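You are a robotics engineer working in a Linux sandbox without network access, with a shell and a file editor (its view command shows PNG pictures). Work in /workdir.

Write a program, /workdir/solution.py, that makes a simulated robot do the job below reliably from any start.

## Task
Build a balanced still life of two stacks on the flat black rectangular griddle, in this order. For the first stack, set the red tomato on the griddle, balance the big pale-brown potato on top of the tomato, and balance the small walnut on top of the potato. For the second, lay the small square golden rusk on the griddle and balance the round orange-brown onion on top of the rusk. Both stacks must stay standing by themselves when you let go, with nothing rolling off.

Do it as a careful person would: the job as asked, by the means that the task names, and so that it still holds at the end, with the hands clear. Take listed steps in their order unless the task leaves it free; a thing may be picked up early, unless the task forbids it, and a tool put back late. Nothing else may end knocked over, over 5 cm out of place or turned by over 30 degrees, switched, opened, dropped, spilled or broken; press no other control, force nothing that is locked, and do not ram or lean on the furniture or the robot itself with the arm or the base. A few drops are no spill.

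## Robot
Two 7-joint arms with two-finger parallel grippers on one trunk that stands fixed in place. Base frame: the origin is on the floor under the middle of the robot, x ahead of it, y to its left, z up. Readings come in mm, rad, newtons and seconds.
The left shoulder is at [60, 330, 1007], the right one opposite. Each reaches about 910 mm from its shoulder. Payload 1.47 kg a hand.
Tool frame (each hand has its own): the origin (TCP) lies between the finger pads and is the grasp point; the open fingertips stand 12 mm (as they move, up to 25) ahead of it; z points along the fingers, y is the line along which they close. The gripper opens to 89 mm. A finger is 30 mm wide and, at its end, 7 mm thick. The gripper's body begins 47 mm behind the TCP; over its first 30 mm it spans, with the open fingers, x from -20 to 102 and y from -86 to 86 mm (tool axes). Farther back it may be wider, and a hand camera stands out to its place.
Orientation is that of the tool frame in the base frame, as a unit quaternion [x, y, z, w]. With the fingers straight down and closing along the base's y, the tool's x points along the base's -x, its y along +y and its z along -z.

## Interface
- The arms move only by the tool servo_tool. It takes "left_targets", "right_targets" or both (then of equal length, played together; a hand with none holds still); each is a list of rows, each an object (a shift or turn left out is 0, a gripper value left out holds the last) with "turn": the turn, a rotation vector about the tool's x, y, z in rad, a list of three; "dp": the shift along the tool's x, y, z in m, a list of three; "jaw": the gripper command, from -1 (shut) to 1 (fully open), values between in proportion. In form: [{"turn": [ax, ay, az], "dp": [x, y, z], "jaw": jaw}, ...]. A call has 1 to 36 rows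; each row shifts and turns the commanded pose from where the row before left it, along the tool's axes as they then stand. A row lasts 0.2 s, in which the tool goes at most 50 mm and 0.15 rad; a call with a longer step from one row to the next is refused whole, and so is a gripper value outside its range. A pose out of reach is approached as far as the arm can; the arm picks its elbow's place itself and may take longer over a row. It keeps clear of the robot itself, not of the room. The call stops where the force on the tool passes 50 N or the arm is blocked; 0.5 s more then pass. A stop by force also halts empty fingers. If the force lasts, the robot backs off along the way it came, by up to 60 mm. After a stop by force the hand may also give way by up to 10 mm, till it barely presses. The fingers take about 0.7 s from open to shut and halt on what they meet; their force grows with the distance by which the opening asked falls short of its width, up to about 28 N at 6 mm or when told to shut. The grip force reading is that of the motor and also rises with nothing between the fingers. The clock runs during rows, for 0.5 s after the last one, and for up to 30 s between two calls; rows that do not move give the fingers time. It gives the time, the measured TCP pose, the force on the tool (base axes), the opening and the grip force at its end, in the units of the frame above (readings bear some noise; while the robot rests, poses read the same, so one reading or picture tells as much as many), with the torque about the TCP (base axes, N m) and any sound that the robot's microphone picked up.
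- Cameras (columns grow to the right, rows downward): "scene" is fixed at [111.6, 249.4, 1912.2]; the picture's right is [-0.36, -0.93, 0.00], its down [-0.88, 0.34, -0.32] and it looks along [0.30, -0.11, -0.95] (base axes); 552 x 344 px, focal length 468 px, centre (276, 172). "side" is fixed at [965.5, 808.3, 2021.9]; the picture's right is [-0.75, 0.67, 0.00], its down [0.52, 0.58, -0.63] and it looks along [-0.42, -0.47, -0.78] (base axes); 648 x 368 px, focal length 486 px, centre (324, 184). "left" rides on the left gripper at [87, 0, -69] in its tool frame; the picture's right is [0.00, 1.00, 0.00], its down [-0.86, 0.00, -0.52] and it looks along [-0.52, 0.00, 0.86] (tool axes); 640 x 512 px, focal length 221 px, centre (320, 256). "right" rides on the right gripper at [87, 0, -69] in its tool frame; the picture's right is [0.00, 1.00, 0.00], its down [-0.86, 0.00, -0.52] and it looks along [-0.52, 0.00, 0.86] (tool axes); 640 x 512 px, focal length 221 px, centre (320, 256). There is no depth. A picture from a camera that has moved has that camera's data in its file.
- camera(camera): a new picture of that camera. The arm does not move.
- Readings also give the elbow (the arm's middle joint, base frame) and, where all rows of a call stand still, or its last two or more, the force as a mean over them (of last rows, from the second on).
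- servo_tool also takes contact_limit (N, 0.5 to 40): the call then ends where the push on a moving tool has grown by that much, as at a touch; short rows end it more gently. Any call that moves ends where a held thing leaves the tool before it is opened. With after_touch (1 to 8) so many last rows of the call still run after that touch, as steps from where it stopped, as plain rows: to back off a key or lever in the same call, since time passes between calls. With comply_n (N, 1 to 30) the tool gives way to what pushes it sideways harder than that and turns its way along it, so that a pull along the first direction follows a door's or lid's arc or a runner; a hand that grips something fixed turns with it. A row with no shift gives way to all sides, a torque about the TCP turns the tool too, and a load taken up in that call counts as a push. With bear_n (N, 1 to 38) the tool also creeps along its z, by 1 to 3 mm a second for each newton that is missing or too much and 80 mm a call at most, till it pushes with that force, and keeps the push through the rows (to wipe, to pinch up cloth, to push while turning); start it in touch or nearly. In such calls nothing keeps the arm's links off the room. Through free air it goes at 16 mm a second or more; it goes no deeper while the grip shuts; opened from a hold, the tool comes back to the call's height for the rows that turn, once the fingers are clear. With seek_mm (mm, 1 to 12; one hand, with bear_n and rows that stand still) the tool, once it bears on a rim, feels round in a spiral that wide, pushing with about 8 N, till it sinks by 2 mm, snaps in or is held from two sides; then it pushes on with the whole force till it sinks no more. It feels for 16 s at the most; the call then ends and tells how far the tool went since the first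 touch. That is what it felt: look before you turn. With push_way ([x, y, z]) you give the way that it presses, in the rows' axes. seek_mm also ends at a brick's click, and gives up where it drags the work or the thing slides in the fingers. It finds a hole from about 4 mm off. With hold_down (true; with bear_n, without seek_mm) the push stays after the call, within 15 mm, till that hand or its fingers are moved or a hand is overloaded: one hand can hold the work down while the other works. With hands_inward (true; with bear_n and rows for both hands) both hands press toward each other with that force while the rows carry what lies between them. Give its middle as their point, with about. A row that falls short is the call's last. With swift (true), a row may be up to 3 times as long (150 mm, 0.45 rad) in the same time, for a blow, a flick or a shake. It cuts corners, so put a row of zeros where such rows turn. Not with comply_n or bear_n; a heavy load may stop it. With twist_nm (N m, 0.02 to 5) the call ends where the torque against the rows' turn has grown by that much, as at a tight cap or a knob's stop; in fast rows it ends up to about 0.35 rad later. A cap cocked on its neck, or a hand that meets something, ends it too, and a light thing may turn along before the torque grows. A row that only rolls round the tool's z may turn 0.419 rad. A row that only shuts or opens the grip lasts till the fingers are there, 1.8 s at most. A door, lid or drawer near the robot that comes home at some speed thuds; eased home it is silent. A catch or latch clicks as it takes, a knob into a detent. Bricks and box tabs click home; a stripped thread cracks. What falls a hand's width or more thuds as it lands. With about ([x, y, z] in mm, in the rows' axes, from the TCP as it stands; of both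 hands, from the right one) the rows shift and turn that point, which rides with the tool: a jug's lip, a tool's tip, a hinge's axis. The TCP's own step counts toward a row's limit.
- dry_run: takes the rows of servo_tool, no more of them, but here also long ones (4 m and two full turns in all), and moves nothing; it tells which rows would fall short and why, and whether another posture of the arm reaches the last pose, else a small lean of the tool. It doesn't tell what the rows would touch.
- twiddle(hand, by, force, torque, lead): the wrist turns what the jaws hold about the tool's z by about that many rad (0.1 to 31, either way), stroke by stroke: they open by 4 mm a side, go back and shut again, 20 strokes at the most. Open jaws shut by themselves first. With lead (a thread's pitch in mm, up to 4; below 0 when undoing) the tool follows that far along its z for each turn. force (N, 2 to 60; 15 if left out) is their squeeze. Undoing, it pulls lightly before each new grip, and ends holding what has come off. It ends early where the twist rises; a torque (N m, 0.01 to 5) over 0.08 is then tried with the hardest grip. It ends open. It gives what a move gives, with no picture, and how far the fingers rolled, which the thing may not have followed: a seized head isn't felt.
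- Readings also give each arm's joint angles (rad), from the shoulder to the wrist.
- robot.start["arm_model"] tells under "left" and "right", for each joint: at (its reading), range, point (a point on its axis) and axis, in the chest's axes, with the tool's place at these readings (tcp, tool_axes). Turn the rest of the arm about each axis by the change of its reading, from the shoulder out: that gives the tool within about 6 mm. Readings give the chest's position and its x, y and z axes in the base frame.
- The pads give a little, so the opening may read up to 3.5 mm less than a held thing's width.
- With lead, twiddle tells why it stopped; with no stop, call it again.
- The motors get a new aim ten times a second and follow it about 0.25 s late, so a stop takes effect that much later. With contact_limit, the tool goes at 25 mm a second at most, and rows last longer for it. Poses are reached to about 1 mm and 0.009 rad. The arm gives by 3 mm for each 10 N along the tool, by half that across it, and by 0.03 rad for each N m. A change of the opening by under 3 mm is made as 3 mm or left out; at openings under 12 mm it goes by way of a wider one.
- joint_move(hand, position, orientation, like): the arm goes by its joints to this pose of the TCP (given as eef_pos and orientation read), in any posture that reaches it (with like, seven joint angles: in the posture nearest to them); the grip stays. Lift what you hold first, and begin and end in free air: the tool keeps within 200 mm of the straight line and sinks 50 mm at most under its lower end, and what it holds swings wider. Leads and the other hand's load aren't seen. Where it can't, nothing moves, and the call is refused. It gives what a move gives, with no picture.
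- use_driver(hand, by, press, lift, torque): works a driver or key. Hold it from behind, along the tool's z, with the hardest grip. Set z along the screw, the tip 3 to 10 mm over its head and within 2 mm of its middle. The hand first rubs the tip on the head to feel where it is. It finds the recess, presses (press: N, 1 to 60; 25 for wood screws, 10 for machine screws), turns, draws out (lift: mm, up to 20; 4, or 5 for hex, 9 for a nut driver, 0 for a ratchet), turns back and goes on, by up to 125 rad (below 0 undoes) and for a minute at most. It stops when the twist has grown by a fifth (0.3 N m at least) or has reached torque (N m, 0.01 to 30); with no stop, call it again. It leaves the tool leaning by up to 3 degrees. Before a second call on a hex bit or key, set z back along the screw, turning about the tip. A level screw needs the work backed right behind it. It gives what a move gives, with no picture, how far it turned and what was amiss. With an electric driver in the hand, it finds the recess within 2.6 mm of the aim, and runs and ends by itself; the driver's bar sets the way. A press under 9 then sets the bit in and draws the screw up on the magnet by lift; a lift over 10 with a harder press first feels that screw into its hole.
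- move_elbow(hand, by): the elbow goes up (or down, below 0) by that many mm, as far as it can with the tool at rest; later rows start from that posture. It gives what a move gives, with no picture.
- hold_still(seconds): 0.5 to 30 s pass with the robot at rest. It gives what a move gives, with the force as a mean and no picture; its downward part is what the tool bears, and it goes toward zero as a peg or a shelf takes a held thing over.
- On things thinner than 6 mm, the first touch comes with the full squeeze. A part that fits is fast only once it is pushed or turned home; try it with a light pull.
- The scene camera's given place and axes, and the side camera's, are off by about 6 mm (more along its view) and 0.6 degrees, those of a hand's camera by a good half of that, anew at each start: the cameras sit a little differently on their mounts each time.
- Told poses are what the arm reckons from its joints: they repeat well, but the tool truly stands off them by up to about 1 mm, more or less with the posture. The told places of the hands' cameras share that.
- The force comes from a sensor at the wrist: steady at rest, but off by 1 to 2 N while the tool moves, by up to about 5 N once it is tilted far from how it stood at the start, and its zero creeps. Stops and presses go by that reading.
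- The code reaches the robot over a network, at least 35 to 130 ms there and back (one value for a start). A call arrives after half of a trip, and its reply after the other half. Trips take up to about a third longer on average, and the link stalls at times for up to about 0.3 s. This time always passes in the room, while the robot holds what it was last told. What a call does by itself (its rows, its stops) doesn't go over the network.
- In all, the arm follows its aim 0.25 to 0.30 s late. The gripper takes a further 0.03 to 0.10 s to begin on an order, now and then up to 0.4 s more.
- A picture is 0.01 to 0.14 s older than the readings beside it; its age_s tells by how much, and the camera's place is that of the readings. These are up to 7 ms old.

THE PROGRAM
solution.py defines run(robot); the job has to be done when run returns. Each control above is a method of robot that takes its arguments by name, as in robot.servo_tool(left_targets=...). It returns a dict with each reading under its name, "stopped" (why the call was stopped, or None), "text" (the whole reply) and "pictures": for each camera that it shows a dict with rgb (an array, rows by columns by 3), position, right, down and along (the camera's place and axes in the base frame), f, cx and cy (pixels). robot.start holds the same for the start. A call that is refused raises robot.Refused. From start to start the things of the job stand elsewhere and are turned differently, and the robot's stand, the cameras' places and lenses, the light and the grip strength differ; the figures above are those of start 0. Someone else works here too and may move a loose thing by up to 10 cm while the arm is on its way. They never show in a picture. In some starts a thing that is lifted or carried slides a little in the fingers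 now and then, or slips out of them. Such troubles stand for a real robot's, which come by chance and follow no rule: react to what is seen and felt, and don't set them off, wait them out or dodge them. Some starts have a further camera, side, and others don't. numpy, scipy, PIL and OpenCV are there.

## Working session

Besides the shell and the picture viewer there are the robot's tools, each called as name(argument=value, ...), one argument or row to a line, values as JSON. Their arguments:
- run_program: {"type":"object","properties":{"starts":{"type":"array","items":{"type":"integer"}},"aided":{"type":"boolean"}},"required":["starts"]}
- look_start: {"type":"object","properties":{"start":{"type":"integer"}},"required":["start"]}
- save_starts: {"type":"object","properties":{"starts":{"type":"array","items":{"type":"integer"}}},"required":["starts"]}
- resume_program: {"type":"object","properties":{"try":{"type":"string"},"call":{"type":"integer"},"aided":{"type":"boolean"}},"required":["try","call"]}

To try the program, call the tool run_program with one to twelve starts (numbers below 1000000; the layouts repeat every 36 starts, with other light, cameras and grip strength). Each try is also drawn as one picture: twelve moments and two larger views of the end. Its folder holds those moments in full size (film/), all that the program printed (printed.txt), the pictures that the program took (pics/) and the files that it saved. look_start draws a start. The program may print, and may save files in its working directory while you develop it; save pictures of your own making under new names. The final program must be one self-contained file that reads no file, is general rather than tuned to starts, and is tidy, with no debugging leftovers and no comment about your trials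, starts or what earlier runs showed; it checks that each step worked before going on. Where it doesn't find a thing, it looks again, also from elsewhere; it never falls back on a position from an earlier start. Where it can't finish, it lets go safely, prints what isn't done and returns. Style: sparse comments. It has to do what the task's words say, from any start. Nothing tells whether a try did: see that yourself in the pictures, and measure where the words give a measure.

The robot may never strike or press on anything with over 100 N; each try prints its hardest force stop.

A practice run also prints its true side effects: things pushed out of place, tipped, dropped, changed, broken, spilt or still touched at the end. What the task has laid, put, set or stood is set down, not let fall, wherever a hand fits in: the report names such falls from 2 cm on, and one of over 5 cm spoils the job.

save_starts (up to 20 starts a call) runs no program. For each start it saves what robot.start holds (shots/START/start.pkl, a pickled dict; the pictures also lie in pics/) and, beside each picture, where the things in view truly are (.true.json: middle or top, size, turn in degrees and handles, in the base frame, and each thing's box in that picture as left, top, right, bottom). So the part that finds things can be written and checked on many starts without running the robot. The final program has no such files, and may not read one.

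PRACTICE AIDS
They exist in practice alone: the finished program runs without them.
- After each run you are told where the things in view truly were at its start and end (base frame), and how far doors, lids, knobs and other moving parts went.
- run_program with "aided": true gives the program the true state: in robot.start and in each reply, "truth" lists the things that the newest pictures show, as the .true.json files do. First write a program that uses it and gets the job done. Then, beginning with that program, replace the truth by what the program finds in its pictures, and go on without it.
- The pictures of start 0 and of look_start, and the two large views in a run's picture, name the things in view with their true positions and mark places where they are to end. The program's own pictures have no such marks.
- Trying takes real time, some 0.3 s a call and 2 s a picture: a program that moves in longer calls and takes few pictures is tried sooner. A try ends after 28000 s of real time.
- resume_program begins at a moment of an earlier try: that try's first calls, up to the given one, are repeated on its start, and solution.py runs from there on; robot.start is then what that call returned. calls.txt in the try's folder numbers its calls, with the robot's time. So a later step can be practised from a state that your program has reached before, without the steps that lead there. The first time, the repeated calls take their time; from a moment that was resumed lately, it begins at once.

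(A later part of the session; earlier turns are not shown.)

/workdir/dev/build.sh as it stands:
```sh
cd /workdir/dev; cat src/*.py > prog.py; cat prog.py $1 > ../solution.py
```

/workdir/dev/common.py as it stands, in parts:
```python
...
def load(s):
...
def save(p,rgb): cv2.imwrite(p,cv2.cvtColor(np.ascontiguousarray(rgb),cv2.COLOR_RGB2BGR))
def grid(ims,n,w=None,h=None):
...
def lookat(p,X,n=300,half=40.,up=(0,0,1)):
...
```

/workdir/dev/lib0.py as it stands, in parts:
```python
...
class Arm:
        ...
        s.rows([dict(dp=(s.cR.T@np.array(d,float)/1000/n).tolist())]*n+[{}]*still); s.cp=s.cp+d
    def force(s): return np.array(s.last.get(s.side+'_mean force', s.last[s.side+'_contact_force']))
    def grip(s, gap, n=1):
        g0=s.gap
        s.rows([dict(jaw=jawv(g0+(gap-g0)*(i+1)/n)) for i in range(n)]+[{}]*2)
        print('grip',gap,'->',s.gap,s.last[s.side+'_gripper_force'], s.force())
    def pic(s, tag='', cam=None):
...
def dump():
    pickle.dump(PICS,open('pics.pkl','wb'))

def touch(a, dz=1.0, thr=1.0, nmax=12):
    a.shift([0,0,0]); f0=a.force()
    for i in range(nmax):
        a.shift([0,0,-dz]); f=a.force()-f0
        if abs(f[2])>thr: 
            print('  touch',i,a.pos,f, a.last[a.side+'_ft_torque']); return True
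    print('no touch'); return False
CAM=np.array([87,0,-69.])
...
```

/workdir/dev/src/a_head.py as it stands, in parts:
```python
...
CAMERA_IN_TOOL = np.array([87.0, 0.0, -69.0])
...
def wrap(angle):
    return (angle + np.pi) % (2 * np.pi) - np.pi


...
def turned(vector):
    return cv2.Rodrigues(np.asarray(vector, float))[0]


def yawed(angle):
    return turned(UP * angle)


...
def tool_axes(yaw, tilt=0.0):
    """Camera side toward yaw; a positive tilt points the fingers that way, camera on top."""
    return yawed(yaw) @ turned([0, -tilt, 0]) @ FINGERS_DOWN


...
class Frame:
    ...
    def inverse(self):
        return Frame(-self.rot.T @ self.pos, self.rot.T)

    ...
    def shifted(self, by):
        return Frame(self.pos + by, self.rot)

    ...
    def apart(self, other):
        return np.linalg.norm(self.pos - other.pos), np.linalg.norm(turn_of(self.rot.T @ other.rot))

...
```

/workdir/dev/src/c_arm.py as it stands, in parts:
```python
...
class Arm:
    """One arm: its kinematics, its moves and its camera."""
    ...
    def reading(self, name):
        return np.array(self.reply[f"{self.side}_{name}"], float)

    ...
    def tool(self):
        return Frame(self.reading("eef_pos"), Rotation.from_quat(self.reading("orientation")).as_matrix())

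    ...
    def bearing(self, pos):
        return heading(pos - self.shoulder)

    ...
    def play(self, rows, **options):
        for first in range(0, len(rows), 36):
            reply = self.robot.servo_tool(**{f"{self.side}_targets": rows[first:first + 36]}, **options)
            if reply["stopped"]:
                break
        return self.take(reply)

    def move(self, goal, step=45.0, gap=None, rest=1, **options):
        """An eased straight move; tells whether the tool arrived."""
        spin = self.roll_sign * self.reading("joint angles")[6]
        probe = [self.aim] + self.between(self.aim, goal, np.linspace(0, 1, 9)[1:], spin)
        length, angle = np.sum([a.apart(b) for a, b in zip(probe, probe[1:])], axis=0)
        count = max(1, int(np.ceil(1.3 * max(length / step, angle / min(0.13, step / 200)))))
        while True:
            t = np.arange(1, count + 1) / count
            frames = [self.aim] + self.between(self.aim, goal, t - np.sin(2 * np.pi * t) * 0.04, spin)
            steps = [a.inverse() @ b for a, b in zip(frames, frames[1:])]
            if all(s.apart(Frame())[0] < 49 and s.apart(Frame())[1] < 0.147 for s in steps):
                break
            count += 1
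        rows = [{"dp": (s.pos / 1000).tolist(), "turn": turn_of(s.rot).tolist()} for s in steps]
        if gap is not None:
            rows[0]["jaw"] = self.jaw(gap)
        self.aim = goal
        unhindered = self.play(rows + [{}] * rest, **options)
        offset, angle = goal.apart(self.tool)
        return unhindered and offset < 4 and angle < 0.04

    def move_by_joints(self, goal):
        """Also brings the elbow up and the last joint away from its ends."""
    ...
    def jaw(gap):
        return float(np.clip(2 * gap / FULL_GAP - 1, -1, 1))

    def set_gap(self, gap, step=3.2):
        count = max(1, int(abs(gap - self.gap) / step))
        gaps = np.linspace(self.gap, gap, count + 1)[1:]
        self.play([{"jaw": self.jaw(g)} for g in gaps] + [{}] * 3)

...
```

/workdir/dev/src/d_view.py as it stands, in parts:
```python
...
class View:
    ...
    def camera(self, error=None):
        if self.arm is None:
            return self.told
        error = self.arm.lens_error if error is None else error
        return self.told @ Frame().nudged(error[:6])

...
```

```bash
cd /workdir; diff <(cat dev/lib0.py) runs/009_start0/solution.py; echo; diff <(cat dev/lib0.py) runs/010_start36/solution.py; cat runs/010_start36/printed.txt | head -70
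```

```text
86,89c86,123
< def Rz(a): return Rot.from_euler('z',a,degrees=True).as_matrix()
< def align(n):
<     ax=np.cross([0,0,1],n); return Rot.from_rotvec(ax/np.linalg.norm(ax)*np.arcsin(np.linalg.norm(ax))).as_matrix()
< def ints(t): return [int(v) for v in t['centre']],int(t['yaw']),t['tilt']
---
> def table(a,b,tag):
>     C=np.array([470,130,1130.])
>     a.move([*a.cp[:2],1130]); turn(a,C,yawof(a),-30)
>     Rb=pose(90,90,180)
>     b.move([470,-300,1100],pose(90,45,180)); b.move([470,-200,1040],Rb)
>     azs=list(range(-30,-331,-30))
>     for h in (24,0,-24):
>         b.move(C+[0,-165,-10+h]-Rb@CAM,Rb)
>         for az in azs:
>             a.move(C,down(az)); r=b.pic(tag); PICS[-1].update(hpos=a.pos,hR=a.R)
>             if az in (-30,-180): a.pic(tag+' own')
>         azs=azs[::-1]
>     b.move([470,-300,1100],Rb)
> def orbit(a,c,tag):
>     turn(a,[c[0],c[1],c[2]+70],yawof(a),-45)
>     for k,az in enumerate(range(-45,-331,-40)):
>         R=down(az); d=-R[:,0]
>         a.move(c+[0,0,50]+(0,80,-30)[k%3]*d+[0,0,(0,20,90)[k%3]],R); a.pic(tag)
>     a.move([c[0],c[1],1040])
> def run(robot):
>     a = Arm(robot, 'left'); b=Arm(robot,'right')
>     b.move([400,-330,1200],down(90)); b.move([450,-330,1150],down(200))
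>     G=np.array([470,155.]); G2=np.array([560,155.])
>     a.move([300,250,1150],down(-90))
>     off=pick(robot,a,'tomato',lambda t:-90,14,46)
>     table(a,b,'tomato held')
>     turn(a,[*G,1040],yawof(a),-90); put(robot,a,G,915-off[2])
>     c=np.array(truth(robot,['tomato'],'left')['tomato']['centre'])
>     orbit(a,c,'tomato')
>     off=pick(robot,a,'tomato',lambda t:-180,14,46,c=c)
>     table(a,b,'tomato held2')
>     G3=np.array([680,170.]); turn(a,[*G,1040],yawof(a),-180); put(robot,a,G3-[30,0],915-off[2]); a.move([600,170,1040]); turn(a,[400,170,1060],yawof(a),-90)
>     off=pick(robot,a,'potato',lambda t:(t['yaw']%180)-180,12,59)
>     table(a,b,'potato held')
>     turn(a,[*G,1040],yawof(a),-180); put(robot,a,G,918-off[2])
>     c=np.array(truth(robot,['potato'],'left')['potato']['centre'])
>     orbit(a,c,'potato')
>     dump()

89a90,123
> import os,re,io,contextlib
> def run(robot):
>     print(os.getcwd())
>     m=re.search(r'start(\d+)',os.getcwd()); k=int(m.group(1))//36%4 if m else int(robot.start['pictures']['scene']['rgb'].sum())%4
>     D=np.array([[1,0],[-1,0],[0,1],[0,-1]][k])*1.5
>     with contextlib.redirect_stdout(io.StringIO()):
>         a = Arm(robot, 'left'); b=Arm(robot,'right')
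>         b.move([250,-400,1200],down(0))
>         G=np.array([470,155.])
>         a.move([300,250,1150],down(-90))
>         off=pick(robot,a,'tomato',lambda t:-90,10,46)
>         put(robot,a,G,915-off[2]); a.move([*G,1060])
>         off=pick(robot,a,'potato',lambda t:(t['yaw']%180)-180,10,59)
>         T=truth(robot,[],'left'); Rp=a.cR.T@Rz(T['potato']['yaw']); op=a.cR.T@off
>         a.move([*G,1040]); T=truth(robot,[],'scene')
>     t=T['tomato']; ct=np.array(t['centre']); Rt=Rz(t['yaw'])
>     n=Rt@np.array([-.21,-.02,.978]); Rg=align(n)@Rz(t['yaw']-44)
>     com=np.array([.4,-1.3,-2.7]); R=Rg@Rp.T
>     y=np.degrees(np.arctan2(-R[1,0],-R[0,0])); y=y-360 if y>5 else y; print('yaw',y,'dir',D)
>     turn(a,[*G,1030],yawof(a),y,quiet=True)
>     def target(xy):
>         C=ct+Rt@np.array([*xy,0]); C[2]=ct[2]+(19.9+21.6-n[:2]@(C-ct)[:2])/n[2]
>         return C-Rg@com-R@op
>     xy=np.array([-5,-2.5]); p=target(xy)
>     a.move(p+[0,0,30],R,quiet=True)
>     for i in range(9):
>         a.move(p+[0,0,3],R,quiet=True); touch(a)
>         g=a.gap; a.rows([dict(jaw=jawv(g+2*j)) for j in range(1,6)]+[{}]*15)
>         T=truth(robot,[],'scene' if i<0 else 'left'); P=T['potato']; t2=T.get('tomato',t)
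>         print('xy',xy,'potato',ints(P),'tomato',ints(t2),'com rel',(Rt.T@(P['centre']+Rg@com-ct))[:2])
>         if P['centre'][2]<945: break
>         if i==0: a.last=robot.hold_still(seconds=10); print('  after 10s',ints(truth(robot,[],'left')['potato']))
>         a.rows([dict(jaw=jawv(g+10-3*j)) for j in range(1,6)]+[{}]*2)
>         a.move(a.cp+[0,0,4],quiet=True); xy=xy+D; p=target(xy)
/workdir/runs/010_start36
yaw -260.64303228445584 dir [-1.5  0. ]
  touch 0 [465.2 157.2 971.7] [-0.88  0.06  1.64] [-0.01, 0.01, 0.01]
xy [-5.  -2.5] potato ([469, 157, 960], -81, 9) tomato ([472, 154, 915], -36, 7) com rel [-4.22 -0.49]
  after 10s ([469, 157, 960], -81, 9)
  touch 1 [464.9 158.  970.8] [-0.15  0.31  2.6 ] [0.01, -0.06, 0.0]
xy [-6.5 -2.5] potato ([467, 158, 960], -81, 9) tomato ([472, 154, 915], -36, 7) com rel [-6.43 -0.86]
  touch 1 [462.7 159.  969.5] [ 0.15 -0.08  2.47] [0.01, -0.05, 0.01]
xy [-8.  -2.5] potato ([465, 159, 960], -81, 9) tomato ([472, 154, 915], -36, 7) com rel [-8.63 -1.23]
  touch 1 [461.8 159.4 969. ] [-0.75  0.08  2.19] [0.03, 0.02, 0.0]
xy [-9.5 -2.5] potato ([464, 159, 960], -81, 9) tomato ([472, 154, 915], -36, 7) com rel [-9.44 -1.81]
  touch 2 [460.2 161.  968.2] [-0.75  0.32  2.72] [0.02, -0.01, 0.01]
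xy [-11.   -2.5] potato ([459, 163, 959], -82, 12) tomato ([471, 154, 915], -36, 10) com rel [-15.84  -1.52]
  touch 3 [459.  161.2 966.7] [-0.68  0.38  2.64] [0.03, -0.02, 0.01]
xy [-12.5  -2.5] potato ([457, 165, 958], -85, 14) tomato ([471, 154, 915], -36, 11) com rel [-18.63  -1.08]
  touch 4 [457.5 161.9 965.2] [-0.58  1.01  3.01] [0.08, -0.01, 0.01]
xy [-14.   -2.5] potato ([447, 195, 929], -84, 49) tomato ([475, 150, 915], -38, 7) com rel [-44.36  17.32]
```

```bash
cd /workdir/dev; python -c "
from common import *
for s in range(36):
    d,tr,b=load(s)
    f=lambda n:'%4d,%4d,%4d'%(*tr[n]['centre'][:2],tr[n]['yaw']) if n in tr else '              '
    print('%2d'%s,' | '.join(f(n) for n in ['iron griddle','tomato','potato','walnut','hard rusk','onion','oval roaster','stock pot','plastic tub']),tr['onion']['tilt'])
"
```

```text
 0  539, 156,   4 |  261, 201, -36 |  264, 102,  80 |  269, 299,   0 |  686, 367,-159 |  784, 319,   9 |  380, 469,-160 |                |                16
 1  600, 196,   0 |  302, 215, -11 |  309, 104, -94 |  319, 296,   0 |  799, 342,-147 |  906, 354,  87 |  430, 466,-160 |  755, 556,  10 |                16
 2  600, 293,   0 |  349, 278,   3 |  319, 188,  48 |  319, 393,   0 |  722, 447, -67 |  838, 443, 101 |  430, 563,-160 |  755, 653,  10 |                16
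 3  550, 179,   0 |  258, 182, -39 |  279,  90,   0 |  269, 279,   0 |  636, 340,-136 |  831, 331, 110 |  383, 458,-162 |                |                16
 4  600, 210,   0 |  308, 192, 101 |  329, 121,   0 |  319, 310,   0 |  748, 362, -60 |  841, 372, 163 |  430, 480,-160 |  755, 570,  10 |                16
 5  550, 188,   0 |  242, 194,   0 |  260, 112, -95 |  269, 288,   0 |  643, 327, -31 |  831, 316,  68 |  382, 463,-161 |  705, 548,  10 |                16
 6  550, 260,   0 |  258, 297, -46 |  262, 160, -58 |  269, 360,   0 |  694, 422,-152 |  814, 439, -97 |  380, 530,-160 |                |                16
 7  550, 176,   0 |  252, 181,-167 |  279,  87,   0 |  269, 276,   0 |  697, 325,  17 |  817, 347,-168 |  396, 460,-155 |                |                16
 8  550, 238,   0 |  292, 261,  17 |  266, 110, -55 |  269, 338,   0 |  798, 308, 166 |  792, 375,   1 |  380, 508,-160 |                |                16
 9  550, 189,   0 |  249, 203, 162 |  279, 100,   0 |  269, 289,   0 |  797, 218,-172 |  811, 357,-141 |  383, 467,-161 |  705, 549,  10 |                16
10  573, 149,   0 |  299, 226, -89 |  251, 141,  91 |  269, 310,   0 |  695, 322,-163 |  806, 372, -22 |  380, 480,-160 |                |                16
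11  550, 279,   0 |  263, 276,-175 |  276, 179, -29 |  269, 379,   0 |  650, 439,   0 |  836, 411,  95 |  380, 549,-160 |                |                16
12  600, 181,   0 |  314, 212, -10 |  310, 103,  71 |  319, 281,   0 |  680, 318,  -6 |  779, 340,  79 |  431, 453,-161 |                |                16
13  550, 237,   0 |  257, 255, 180 |  278, 122,  65 |  269, 337,   0 |  681, 396,  -4 |  817, 404,   5 |  380, 507,-160 |                |                16
14  600, 230,   0 |  332, 217, 137 |  329, 141,   0 |  319, 330,   0 |  745, 399,  57 |  877, 362,  62 |  430, 500,-160 |  755, 590,  10 |                16
15  557,-220, -45 |  362, -50,  33 |  275,-111, -99 |  430,  49, -45 |  793,-221,-153 |  859,-304,-112 |  628,  91, 155 |                |                11
16  550, 280,   0 |  298, 316,  81 |  279, 191,   0 |  269, 380,   0 |  690, 415,  -8 |  836, 444, 165 |  380, 550,-160 |                |                16
17  550, 230,   0 |  263, 226,-150 |  279, 141,   0 |  269, 330,   0 |  675, 387, -94 |  832, 367,  50 |  380, 500,-160 |  705, 590,  10 |                16
18  552, 186,  -2 |  290, 249,-125 |  263, 117,-102 |  269, 338,   0 |  735, 381,-140 |  821, 380,   9 |  380, 508,-160 |                |                16
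19  550, 232,   0 |  255, 265, 136 |  269, 172,-172 |  269, 332,   0 |  711, 394,-102 |  801, 381,  97 |  380, 502,-160 |  705, 592,  10 |                16
20  554,-224, -45 |  350, -38,   7 |  299, -96, -45 |  426,  45, -45 |  764,-232, 127 |  852,-314, 171 |  624,  87, 155 |                |                11
21  550, 236,   0 |  445,  90, 106 |  275, 117, -98 |  269, 336,   0 |  678, 415,-128 |  782, 385,  78 |  380, 506,-160 |  705, 596,  10 |                16
22  551, 223,  -4 |  267, 277,  19 |  259, 206, 180 |  269, 385,   0 |  655, 426,   7 |  851, 432,  78 |  380, 555,-160 |  705, 645,  10 |                16
23  550, 230,   0 |  245, 244,  23 |  270, 106, 122 |  269, 330,   0 |  678, 378,  86 |  796, 387, 100 |  380, 500,-160 |                |                16
24  550, 190,   0 |  248, 210,   5 |  272, 112, 138 |  269, 290,   0 |  635, 358,-104 |  801, 337, 108 |  381, 464,-161 |                |                16
25  550, 180,   0 |  293, 180, 177 |  279,  91,   0 |  269, 280,   0 |  650, 340,   0 |  743, 341, -20 |  382, 458,-162 |  705, 540,  10 |                16
26  649, 243,-180 |  351, 299,  24 |  358, 194,  63 |  319, 383,   0 |  719, 407,-132 |  816, 414,  82 |  430, 553,-160 |                |                16
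27  600, 237,   0 |  353, 244, 172 |  315, 103, 139 |  319, 337,   0 |  716, 409,-130 |  871, 385, 167 |  430, 507,-160 |                |                16
28  550, 233,   0 |  240, 266,   0 |  279, 175,  -2 |  269, 333,   0 |  801, 290,  79 |  829, 375,  34 |  380, 503,-160 |  705, 593,  10 |                16
29  592,-186, -45 |  405,  27, -45 |  346, -55,  53 |  464,  83, -45 |  796,-185,-174 |  895,-277, -66 |                |                |                11
30  550, 180,   0 |  285, 189,   2 |  279,  91,   0 |  269, 280,   0 |  721, 330,-166 |  807, 313, -12 |  382, 457,-161 |  705, 540,  10 |                16
31  550, 210,   0 |  268, 229,   0 |  262, 132,-109 |  269, 310,   0 |  667, 384, 152 |  792, 347,   1 |  380, 480,-160 |  705, 570,  10 |                16
32  550, 188,   0 |  292, 176,-170 |  279,  99,   0 |  269, 288,   0 |  701, 331,  94 |  785, 351, -50 |  383, 465,-161 |                |                16
33  550, 236,   0 |  268, 255,   0 |  291, 165,-102 |  269, 336,   0 |  661, 378,-108 |  835, 379, -18 |  380, 506,-160 |                |                16
34  600, 237,   0 |  301, 284, -82 |  328, 114, -69 |  319, 337,   0 |  681, 395, -99 |  801, 386, 179 |  430, 507,-160 |                |                16
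35  520,-258, -45 |  312, -73,-117 |  265,-130, -45 |  392,  11, -45 |  748,-283,  87 |  825,-335,  39 |  590,  53, 155 |                |                11
```

```bash
cd /workdir; cat runs/009_start0/printed.txt | head -40; cat > dev/x_lib.py <<'EOF'

# ======== aided experiment helpers
import pickle, os
np.set_printoptions(precision=2, suppress=True, linewidth=200)
PICS=[]
D2R=np.pi/180
def pic(a,tag,**kw):
    r=a.robot.camera(camera=a.side); p=dict(r['pictures'][a.side]); p.update(tag=tag,pos=a.tool.pos,R=a.tool.rot,gap=a.gap,truth=r.get('truth'),side=a.side,**kw)
    PICS.append(p); return r
def dump(): pickle.dump(PICS,open('pics.pkl','wb'))
TR={}
def truth(robot,cam='left',names=()):
    for t in robot.camera(camera=cam)['truth']: TR[t['name']]=t
    for n in names: print('   T',n,ints(TR[n]))
    return TR
def ints(t): return [int(v) for v in t['centre']],int(t['yaw']),t['tilt']
def C(n): return np.array(TR[n]['centre'])
def mv(a,p,R=None,**kw):
    g=Frame(np.array(p,float),a.aim.rot if R is None else R)
    if not a.move(g,**kw): print('move miss',g.pos,a.tool.pos-g.pos,g.apart(a.tool)[1],a.reply['stopped'])
def force(a): return np.array(a.reply.get(a.side+'_mean force', a.reply[a.side+'_contact_force']))
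def shift(a,d):
    a.aim=a.aim.shifted(np.array(d,float)); a.play([dict(dp=(a.aim.rot.T@np.array(d,float)/1000).tolist())]+[{}]*4)
def touch(a,thr=1.0,n=12):
    shift(a,[0,0,0]); f0=force(a)
    for i in range(n):
        shift(a,[0,0,-1]); f=force(a)-f0
        if abs(f[2])>thr: print('  touch',i,a.tool.pos,f); return True
    print('no touch')
def spun(a,p,spin,tilt=0):
    b=a.bearing(np.array(p,float)); return yawed(b)@turned([0,-tilt,0])@tool_axes(spin)
def ax(a,p,yaw):
    "camera side toward yaw or yaw+180, whichever has less spin"
    b=a.bearing(np.array(p,float)); s=wrap(yaw-b)
    return tool_axes(yaw if abs(s)<np.pi/2 else yaw+np.pi)
def pick(a,name,R,dz,w,op=None,z=1040):
    c=C(name); mv(a,[*c[:2],max(z,a.aim.pos[2])],R,gap=op or min(w+25,88)); mv(a,[*c[:2],990])
    mv(a,c+[0,0,dz]); a.set_gap(w-5); print('grip',name,a.gap,a.reading('gripper_force'))
    mv(a,[*c[:2],z]); truth(a.robot,a.side)
    F=a.tool.inverse()@Frame(C(name),yawed(TR[name]['yaw']*D2R)); print('held',name,ints(TR[name]),C(name)-a.tool.pos); return F
def let_go(a,by=10):
    g=a.gap; a.play([dict(jaw=a.jaw(g+2*j)) for j in range(1,int(by/2)+1)]+[{}]*10)
def put(a,F,goal,z=1040):
    T=goal@F.inverse(); mv(a,[*T.pos[:2],z],T.rot); mv(a,T.pos+[0,0,3]); touch(a); let_go(a)
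def away(a,z=1040):
    a.set_gap(min(88,a.gap+12)); mv(a,[*a.aim.pos[:2],z],step=25)
def setup(robot):
    a,b=Arm(robot,'left'),Arm(robot,'right')
    for t in robot.start['truth']: TR[t['name']]=t
    for arm,p in ((b,[300,-430,1250.]),(a,[400,300,1220.])):
        p=np.array(p); print(arm.side,arm.reading('joint angles'),arm.move_by_joints(Frame(p,spun(arm,p,0))),arm.reading('joint angles'),arm.reply['clock'])
    return a,b
CAM=CAMERA_IN_TOOL
def table(a,b,tag,dist=165):
    Cc=np.array([470,130,1130.])
    mv(a,[*a.aim.pos[:2],1130]); mv(a,Cc,spun(a,Cc,0))
    Rb=yawed(np.pi/2)@turned([0,-np.pi/2,0])@tool_axes(np.pi)
    if b.tool.rot[2,2]<-.5:
        print(b.move_by_joints(Frame(np.array([470,-300,1100.]),Rb)),b.reading('joint angles'))
    def bm(p):
        d=np.array(p)-b.aim.pos; n=int(np.linalg.norm(d)/40)+1; b.aim=b.aim.shifted(d)
        b.play([dict(dp=(b.aim.rot.T@d/n/1000).tolist())]*n+[{}]*2)
    sp=list(range(-130,131,26))
    for h in (24,0,-24):
        bm(Cc+[0,-dist,-10+h]-Rb@CAM)
        for s in sp:
            mv(a,Cc,spun(a,Cc,s*D2R)); pic(b,tag,hpos=a.tool.pos,hR=a.tool.rot,hgap=a.gap)
            if s in (-130,0): pic(a,tag+' own')
        sp=sp[::-1]
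    bm([470,-300,1100])
def orbit(a,c,tag,lo=50):
    mv(a,[c[0],c[1],c[2]+90])
    for k,s in enumerate(range(-135,136,27)):
        R=spun(a,c,s*D2R); d=R[:,0]
        mv(a,c+[0,0,lo]+(0,70,-50)[k%3]*d+[0,0,(0,10,70)[k%3]],R); pic(a,tag)
    mv(a,[c[0],c[1],1040])
EOF
cat > dev/x1.py <<'EOF'
def run(robot):
    a,b=setup(robot)
    G=np.array([470,180.])
    try:
      for name,w,dz,h,yaw,G in (('walnut',31,14,15,0,[450,180]),('hard rusk',36,15,12,0,[520,180]),('onion',66,8,30,0,[610,180])):
        c=C(name); mv(a,[c[0],c[1]-60,1100])
        F=pick(a,name,tool_axes(-np.pi/2) if name=='walnut' else tool_axes(0),dz,37 if name=='walnut' else w,z=1060 if name!='onion' else 1000)
        y0=TR[name]['yaw']
        if name=='onion': mv(a,[640,180,1040])
        table(a,b,name+' held')
        put(a,F,Frame(np.array([*G,894.+h]),yawed(y0*D2R))); away(a); truth(robot,'left',[name])
        orbit(a,C(name),name,lo=55 if name=='onion' else 45)
        R=tool_axes(0) if name=='walnut' else tool_axes(-np.pi/2)
        F=pick(a,name,R,dz,{'walnut':31,'hard rusk':45}.get(name,w))
        table(a,b,name+' held2')
        put(a,F,Frame(np.array([G[0]-(name=='walnut')*70,G[1]+(name=='hard rusk')*65-(name=='walnut')*60,894.+h]),yawed(y0*D2R))); away(a,1100); truth(robot,'left',[name])
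    finally: dump()
EOF
cat dev/x_lib.py dev/x1.py > dev/drv.py; sh dev/build.sh drv.py; python -c "import solution"
```

```text
move err [-11.   42.7   0.6] [   0.     2.8 -179.8] 
move err [-59.9  42.4  50.5] [   -2.8     2.  -2099.6] 
   T tomato [261.0, 201.0, 911.0] -36.0 7
grip 40 -> 42.9 9.2 [-0.25  0.17  0.27]
move err [ 0.9  0.7 -0.4] [ 1.4 -1.4 -0. ] 
   T tomato [263.0, 201.0, 1026.0] -36.0 7
off [  1.1  -0.7 -13.6]
  touch 3 [470.2 154.8 928.8] [-1.03 -0.1   2.86] [-0.04, -0.1, 0.01]
grip 50.9 -> 50.9 0.1 [-0.63  0.45  0.65]
grip 88 -> 87.7 0.1 [-0.51  0.47  0.35]
   T tomato [472.0, 155.0, 915.0] -36.0 7
   T tomato [472.0, 155.0, 915.0] -36.0 7
grip 40 -> 43.5 13.4 [-0.6   0.24  0.64]
   T tomato [471.0, 154.0, 1025.0] -35.0 7
off [ -0.8  -1.2 -14.3]
  touch 3 [650.4 170.4 929.4] [ 0.06 -0.14  2.4 ] [-0.03, -0.06, 0.01]
grip 51.5 -> 51.5 0.0 [-0.36  0.11  0.5 ]
grip 88 -> 87.7 0.1 [-0.43  0.12  0.36]
   T potato [264.0, 102.0, 914.0] 80.0 0
grip 53 -> 58.4 20.6 [-0.19  0.02  0.57]
   T potato [264.0, 103.0, 1028.0] 80.0 0
off [ -0.3   0.  -12. ]
move err [0.2 1.3 0.5] [-2.6  3.1  6. ] 
move err [0.2 1.1 0.9] [-1.4  2.4 -2.2] 
move err [ 0.2  1.2 -0.6] [-1.8 -3.2  0.2] 
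move err [-0.1  0.9 -1.1] [-1. -1.  1.] 
move err [-0.2  0.9 -1.1] [ 0. -2.  2.] 
move err [0.8 0.9 0.2] [-3.5 -2.   4.5] 
  touch 3 [470.4 155.5 930.2] [ 0.24 -0.08  3.03] [0.06, -0.12, 0.0]
grip 66.4 -> 67.2 0.1 [-0.84 -0.07  0.4 ]
grip 88 -> 88.0 0.1 [-0.98 -0.01  0.15]
   T potato [471.0, 155.0, 918.0] 0.0 0
move err [-0.21  0.93 -0.9 ] [-5.3 -2.8 -4. ] 
```

run_program(
  starts=[25],
  aided=true,
)

```text
start 25: the program ran to its end; ended at 794 s after 661 calls; force stops 31, the hardest at 63 N; side effects: none; picture: runs/012_start25/film.png
truly, at the start (base frame, mm): tomato middle [293.0, 180.0, 911.0], turned 177.0 degrees; iron griddle middle [550.0, 180.0, 901.0], turned 0.0 degrees; potato middle [279.0, 91.0, 914.0], turned 0.0 degrees; walnut middle [269.0, 280.0, 905.0], turned 0.0 degrees; hard rusk middle [650.0, 340.0, 902.0], turned 0.0 degrees; onion middle [743.0, 341.0, 920.0], turned -20.0 degrees; roaster lid middle [382.0, 458.0, 1005.0], turned -162.0 degrees; oval roaster middle [382.0, 458.0, 923.0], turned -162.0 degrees; stock pot middle [705.0, 540.0, 975.0], turned 10.0 degrees
truly, at the end (base frame, mm): tomato middle [293.0, 180.0, 911.0], turned 177.0 degrees; iron griddle middle [550.0, 180.0, 901.0], turned 0.0 degrees; potato middle [279.0, 91.0, 914.0], turned 0.0 degrees; walnut middle [381.0, 121.0, 909.0], turned -5.0 degrees; hard rusk middle [521.0, 243.0, 906.0], turned 1.0 degrees; onion middle [612.0, 179.0, 924.0], turned -13.0 degrees; roaster lid middle [382.0, 458.0, 1005.0], turned -162.0 degrees; front right ring knob middle [629.0, -285.0, 745.0], turned to -0.0 degrees (shut 0.0, open 180.0); oven knob middle [629.0, -360.0, 745.0], turned to -0.0 degrees (shut 0.0, open 210.0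); plastic tub middle [950.0, 180.0, 935.0], turned 0.0 degrees; back right ring knob middle [629.0, -210.0, 745.0], turned to -0.0 degrees (shut 0.0, open 180.0); cooker igniter button middle [634.0, 5.0, 745.0], slid to -0.0 (shut 0.0, open 5.0); oval roaster middle [382.0, 458.0, 923.0], turned -162.0 degrees; stock pot middle [710.0, 559.0, 975.0], turned 8.0 degrees; back left ring knob middle [629.0, -135.0, 745.0], turned to -0.0 degrees (shut 0.0, open 180.0); front left ring knob middle [629.0, -60.0, 745.0], turned to -0.0 degrees (shut 0.0, open 180.0)
truly, parts that move: cooker igniter button slides from 0 (shut) to 5 (open) mm: -0 at the start, -0 to -0 on the way, -0 at the end; front right ring knob turns from 0 (shut) to 180 (open) degrees: -0 at the start, -0 to -0 on the way, -0 at the end; oven knob turns from 0 (shut) to 210 (open) degrees: -0 at the start, -0 to -0 on the way, -0 at the end; back right ring knob turns from 0 (shut) to 180 (open) degrees: -0 at the start, -0 to -0 on the way, -0 at the end; back left ring knob turns from 0 (shut) to 180 (open) degrees: -0 at the start, -0 to -0 on the way, -0 at the end; front left ring knob turns from 0 (shut) to 180 (open) degrees: -0 at the start, -0 to -0 on the way, -0 at the end
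6702252 stopped in row 8 (right hand): the force on the tool passed its limit at 56 N (the readings are from after the stop) (hand on the other arm); the commanded pose is now the measured one
move miss [ 470.  130. 1130.] [ 1.1 -0.3 -2.8] 0.040057147510800556 None
move miss [ 470.  130. 1130.] [-4.1  3.3 -0.1] 0.04696317290534181 None
move miss [ 470.  130. 1130.] [-7.4 -5.   1.7] 0.18998155622582186 stopped in row 6 (left hand): the force on the tool passed its limit at 55 N (the readings are from after the stop) (hand on the other arm); the commanded pose is now the measured one
move miss [ 470.  130. 1130.] [-19.7 -17.6   1. ] 0.12311001859184283 None
move miss [ 470.  130. 1130.] [-19.9 -19.8   2. ] 0.5904234002041899 stopped in row 2 (left hand): the force on the tool passed its limit at 58 N (the readings are from after the stop) (hand on the other arm); the commanded pose is now the measured one
move miss [ 470.  130. 1130.] [-31.3 -34.1   0.6] 0.5885147276887203 stopped in row 8 (left hand): the force on the tool passed its limit at 59 N (the readings are from after the stop) (hand on the other arm); the commanded pose is now the measured one
move miss [ 470.  130. 1130.] [-0.5  2.6 -1.3] 0.04468833595636849 None
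no touch
   T onion ([488, 160, 924], 61, 16)
grip onion 67.2 18.0
held onion ([489, 160, 1032], 61, 16) [ 0.6  0.6 -7.6]
move miss [ 470.  130. 1130.] [ 4.2  5.5 -1.7] 0.05503354605579312 None
move miss [ 470.  130. 1130.] [ 6.1  0.  -1.5] 0.11859319119563783 None
move miss [ 470.  130. 1130.] [ 6.6  0.3 -2.9] 0.46305453625448684 stopped in row 3 (left hand): the force on the tool passed its limit at 60 N (the readings are from after the stop) (hand on the other arm); the commanded pose is now the measured one
move miss [ 470.  130. 1130.] [-3.2 -4.6  1.5] 0.025408476865897315 None
move miss [ 470.  130. 1130.] [-12.4 -13.7   0.9] 0.12273926960981436 None
move miss [ 470.  130. 1130.] [-16.1 -19.    0.4] 0.4891027849376265 stopped in row 3 (right hand): the force on the tool passed its limit at 60 N (the readings are from after the stop) (hand on the other arm); the commanded pose is now the measured one
move miss [ 470.  130. 1130.] [-27.5 -28.9  -3.1] 0.42746945212196924 stopped in row 9 (left hand): the force on the tool passed its limit at 56 N (the readings are from after the stop) (hand on the other arm); the commanded pose is now the measured one
  touch 0 [608.6 180.5 934.6] [0.04 0.57 2.32]
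   T onion ([612, 179, 924], -13, 11)
```

```bash
cd /workdir; ls runs; cut -c1-170 runs/012_start25/printed.txt | grep -v "miss \[ 470" | head -70; ls -la runs/012_start25
```

```text
004_start0
005_start0
006_start0
007_start0
008_start0
009_start0
010_start108
010_start144
010_start36
010_start72
012_start25
right [-1.02 -0.76  0.49  1.86  0.36  1.95  2.63] True [-0.37 -0.52 -0.01  1.67 -0.01  1.98  0.01] 3.7
left [-1.21 -0.36  0.56  1.65  0.19  1.79  2.5 ] True [ 0.08 -0.33  0.01  1.63  0.    1.84  0.  ] 7.3
grip walnut 36.4 18.4
held walnut ([269, 280, 1046], 0, 0) [  0.6   0.  -13.4]
True [-0.48  0.14 -0.07  2.06  1.23  2.02  0.86]
  touch 3 [448.  180.7 923.1] [-0.01  0.17  2.22]
   T walnut ([447, 182, 909], 1, 0)
grip walnut 30.8 19.0
held walnut ([447, 183, 1026], 1, 0) [  1.2   1.2 -14.4]
  touch 2 [379.2 118.8 924.2] [0.17 0.03 1.94]
   T walnut ([381, 121, 909], -5, 0)
grip hard rusk 30.8 0.0
held hard rusk ([556, 314, 902], 1, 0) [ -93.7  -25.8 -158.8]
no touch
   T hard rusk ([556, 314, 902], 1, 0)
grip hard rusk 44.9 17.6
held hard rusk ([555, 314, 1025], 0, 0) [ -0.4   0.4 -15.7]
move miss [520.41 244.61 924.7 ] [ 0.69 -1.01  5.8 ] 0.008821473707547772 None
  touch 0 [521.3 243.5 930.3] [-1.13  0.24  1.86]
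move miss [ 521.1  243.6 1100. ] [ 0.2 -0.1 -6.3] 0.007211806661077778 None
   T hard rusk ([521, 243, 906], 1, 0)
move miss [ 743.  281. 1100.] [-60.  -11.3  -0.8] 0.008485268563257424 None
move miss [ 743.   341.  1099.2] [-56.6 -66.1  -2.1] 1.4391767281651664 None
grip onion 63.1 5.6
move miss [ 743.  341. 1000.] [ -1.5   1.  -10.8] 0.0059883242654854155 None
held onion ([740, 339, 979], -20, 16) [ -1.5  -3.  -10.2]
no touch
   T onion ([488, 160, 924], 61, 16)
grip onion 67.2 18.0
held onion ([489, 160, 1032], 61, 16) [ 0.6  0.6 -7.6]
  touch 0 [608.6 180.5 934.6] [0.04 0.57 2.32]
   T onion ([612, 179, 924], -13, 11)
total 258496
drwxr-xr-x  4 agent agent      4096 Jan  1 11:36 .
drwxr-xr-x 13 agent agent      4096 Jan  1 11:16 ..
-rw-r--r--  1 agent agent     13888 Jan  1  1970 calls.txt
drwxr-xr-x  2 agent agent      4096 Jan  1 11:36 film
-rw-r--r--  1 agent agent   1550271 Jan  1  1970 film.png
drwxr-xr-x  2 agent agent     20480 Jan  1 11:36 pics
-rw-r--r--  1 agent agent 263051036 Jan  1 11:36 pics.pkl
-rw-r--r--  1 agent agent     12535 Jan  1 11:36 printed.txt
-rw-r--r--  1 agent agent     22228 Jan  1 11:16 solution.py
```

View /workdir/runs/012_start25/film.png

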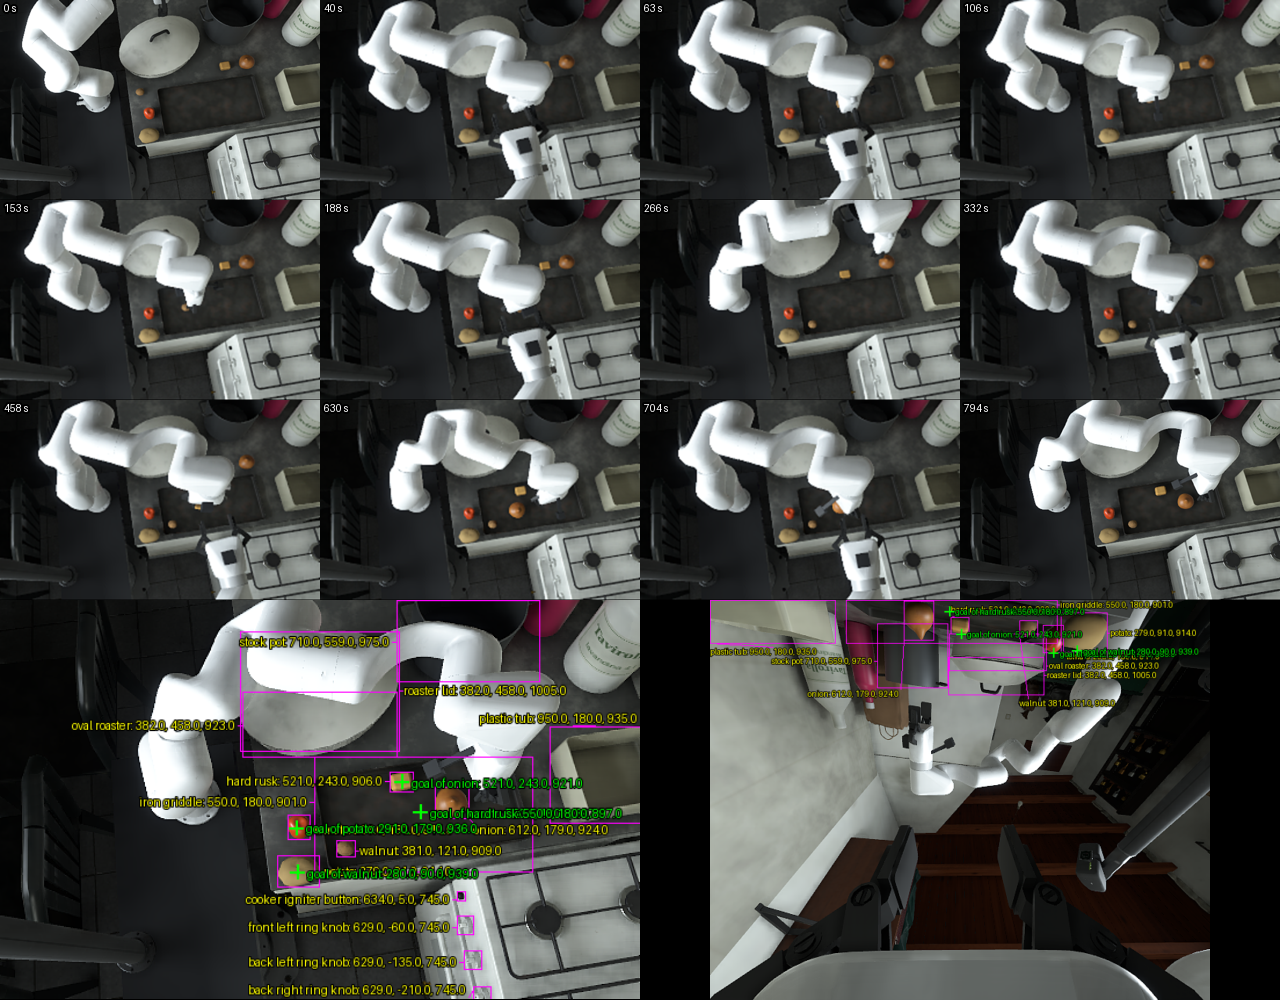

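```bash
cd /workdir/dev; head -30 ../runs/012_start25/calls.txt; python - <<'EOF'
from common import *
np.set_printoptions(precision=1,suppress=True,linewidth=200)
P=pickle.load(open('../runs/012_start25/pics.pkl','rb'))
from collections import Counter
print(Counter(p['tag'] for p in P))
ims=[]
for tag,n,half in (('walnut held','walnut',30),('walnut','walnut',30),('hard rusk held2','hard rusk',40),('hard rusk','hard rusk',40),('onion held2','onion',50),('onion','onion',50)):
    Q=[p for p in P if p['tag']==tag]
    if 'held' in tag:
        print(tag,[int(np.linalg.norm(p['hpos']-[470,130,1130])) for p in Q])
        print([ (np.array([t for t in p['truth'] if t['name']==n][0]['centre'])-p['hpos'])[2].round() for p in Q if [t for t in p['truth'] if t['name']==n]])
        Q=Q[11:19]
    for p in Q[:8]:
        t=[t for t in p['truth'] if t['name']==n]
        ims.append(lookat(p,np.array(t[0]['centre']),200,half) if t else np.zeros((200,200,3),np.uint8))
save('v.png',grid(ims,8))
EOF
```

```text
1 3.7 s joint_move
2 7.3 s joint_move
3 9.3 s servo_tool
4 13.1 s servo_tool
5 14.7 s servo_tool
6 16.1 s servo_tool
7 19.3 s servo_tool
8 21.1 s servo_tool
9 21.1 s camera
10 22.5 s servo_tool
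11 25.7 s servo_tool
12 27.9 s joint_move
13 30.6 s servo_tool
14 34.4 s servo_tool
15 34.5 s camera
16 34.5 s camera
17 36.4 s servo_tool
18 36.4 s camera
19 38.0 s servo_tool
20 38.0 s camera
21 39.8 s servo_tool
22 39.9 s camera
23 41.7 s servo_tool
24 41.7 s camera
25 43.5 s servo_tool
26 43.6 s camera
27 43.6 s camera
28 45.5 s servo_tool
29 45.5 s camera
30 47.3 s servo_tool
Counter({'walnut held': 33, 'walnut held2': 33, 'hard rusk held': 33, 'hard rusk held2': 33, 'onion held': 33, 'onion held2': 33, 'walnut': 11, 'hard rusk': 11, 'onion': 11, 'walnut held own': 6, 'walnut held2 own': 6, 'hard rusk held own': 6, 'hard rusk held2 own': 6, 'onion held own': 6, 'onion held2 own': 6})
walnut held [23, 21, 5, 7, 6, 3, 4, 2, 3, 8, 16, 13, 13, 0, 0, 0, 0, 0, 6, 16, 20, 2, 2, 0, 0, 4, 23, 28, 2, 1, 1, 1, 1]
[np.float64(-14.0), np.float64(-14.0), np.float64(-13.0), np.float64(-13.0), np.float64(-13.0), np.float64(-13.0), np.float64(-14.0), np.float64(-14.0), np.float64(-13.0), np.float64(-13.0), np.float64(-13.0), np.float64(-14.0), np.float64(-13.0), np.float64(-14.0), np.float64(-13.0), np.float64(-14.0), np.float64(-13.0), np.float64(-14.0), np.float64(-13.0), np.float64(-13.0), np.float64(-14.0), np.float64(-12.0), np.float64(-12.0), np.float64(-12.0), np.float64(-12.0), np.float64(-12.0), np.float64(-11.0), np.float64(-12.0), np.float64(-11.0), np.float64(-12.0), np.float64(-12.0), np.float64(-12.0), np.float64(-12.0)]
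hard rusk held2 [0, 0, 4, 2, 13, 26, 1, 0, 0, 0, 0, 0, 0, 0, 1, 0, 0, 2, 1, 2, 7, 11, 2, 0, 0, 3, 3, 0, 2, 14, 27, 39, 3]
[np.float64(-15.0), np.float64(-15.0), np.float64(-15.0), np.float64(-18.0), np.float64(-18.0), np.float64(-19.0), np.float64(-18.0), np.float64(-19.0), np.float64(-18.0), np.float64(-18.0), np.float64(-18.0), np.float64(-18.0), np.float64(-19.0), np.float64(-18.0), np.float64(-18.0), np.float64(-19.0), np.float64(-18.0), np.float64(-18.0), np.float64(-19.0), np.float64(-18.0), np.float64(-18.0), np.float64(-19.0), np.float64(-19.0), np.float64(-18.0), np.float64(-19.0), np.float64(-18.0), np.float64(-18.0), np.float64(-18.0), np.float64(-18.0), np.float64(-18.0), np.float64(-19.0), np.float64(-18.0), np.float64(-19.0)]
onion held2 [0, 1, 2, 1, 2, 2, 2, 0, 0, 0, 0, 0, 0, 0, 0, 0, 0, 0, 7, 0, 6, 7, 3, 1, 1, 1, 2, 3, 5, 18, 24, 40, 3]
[np.float64(-7.0), np.float64(-7.0), np.float64(-7.0), np.float64(-7.0), np.float64(-7.0), np.float64(-7.0), np.float64(-7.0), np.float64(-8.0), np.float64(-8.0), np.float64(-10.0), np.float64(-10.0), np.float64(-10.0), np.float64(-10.0), np.float64(-10.0), np.float64(-9.0), np.float64(-10.0), np.float64(-10.0), np.float64(-10.0), np.float64(-10.0), np.float64(-10.0), np.float64(-10.0), np.float64(-10.0), np.float64(-10.0), np.float64(-11.0), np.float64(-10.0), np.float64(-10.0), np.float64(-10.0), np.float64(-10.0), np.float64(-10.0), np.float64(-11.0), np.float64(-10.0), np.float64(-10.0), np.float64(-10.0)]
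```

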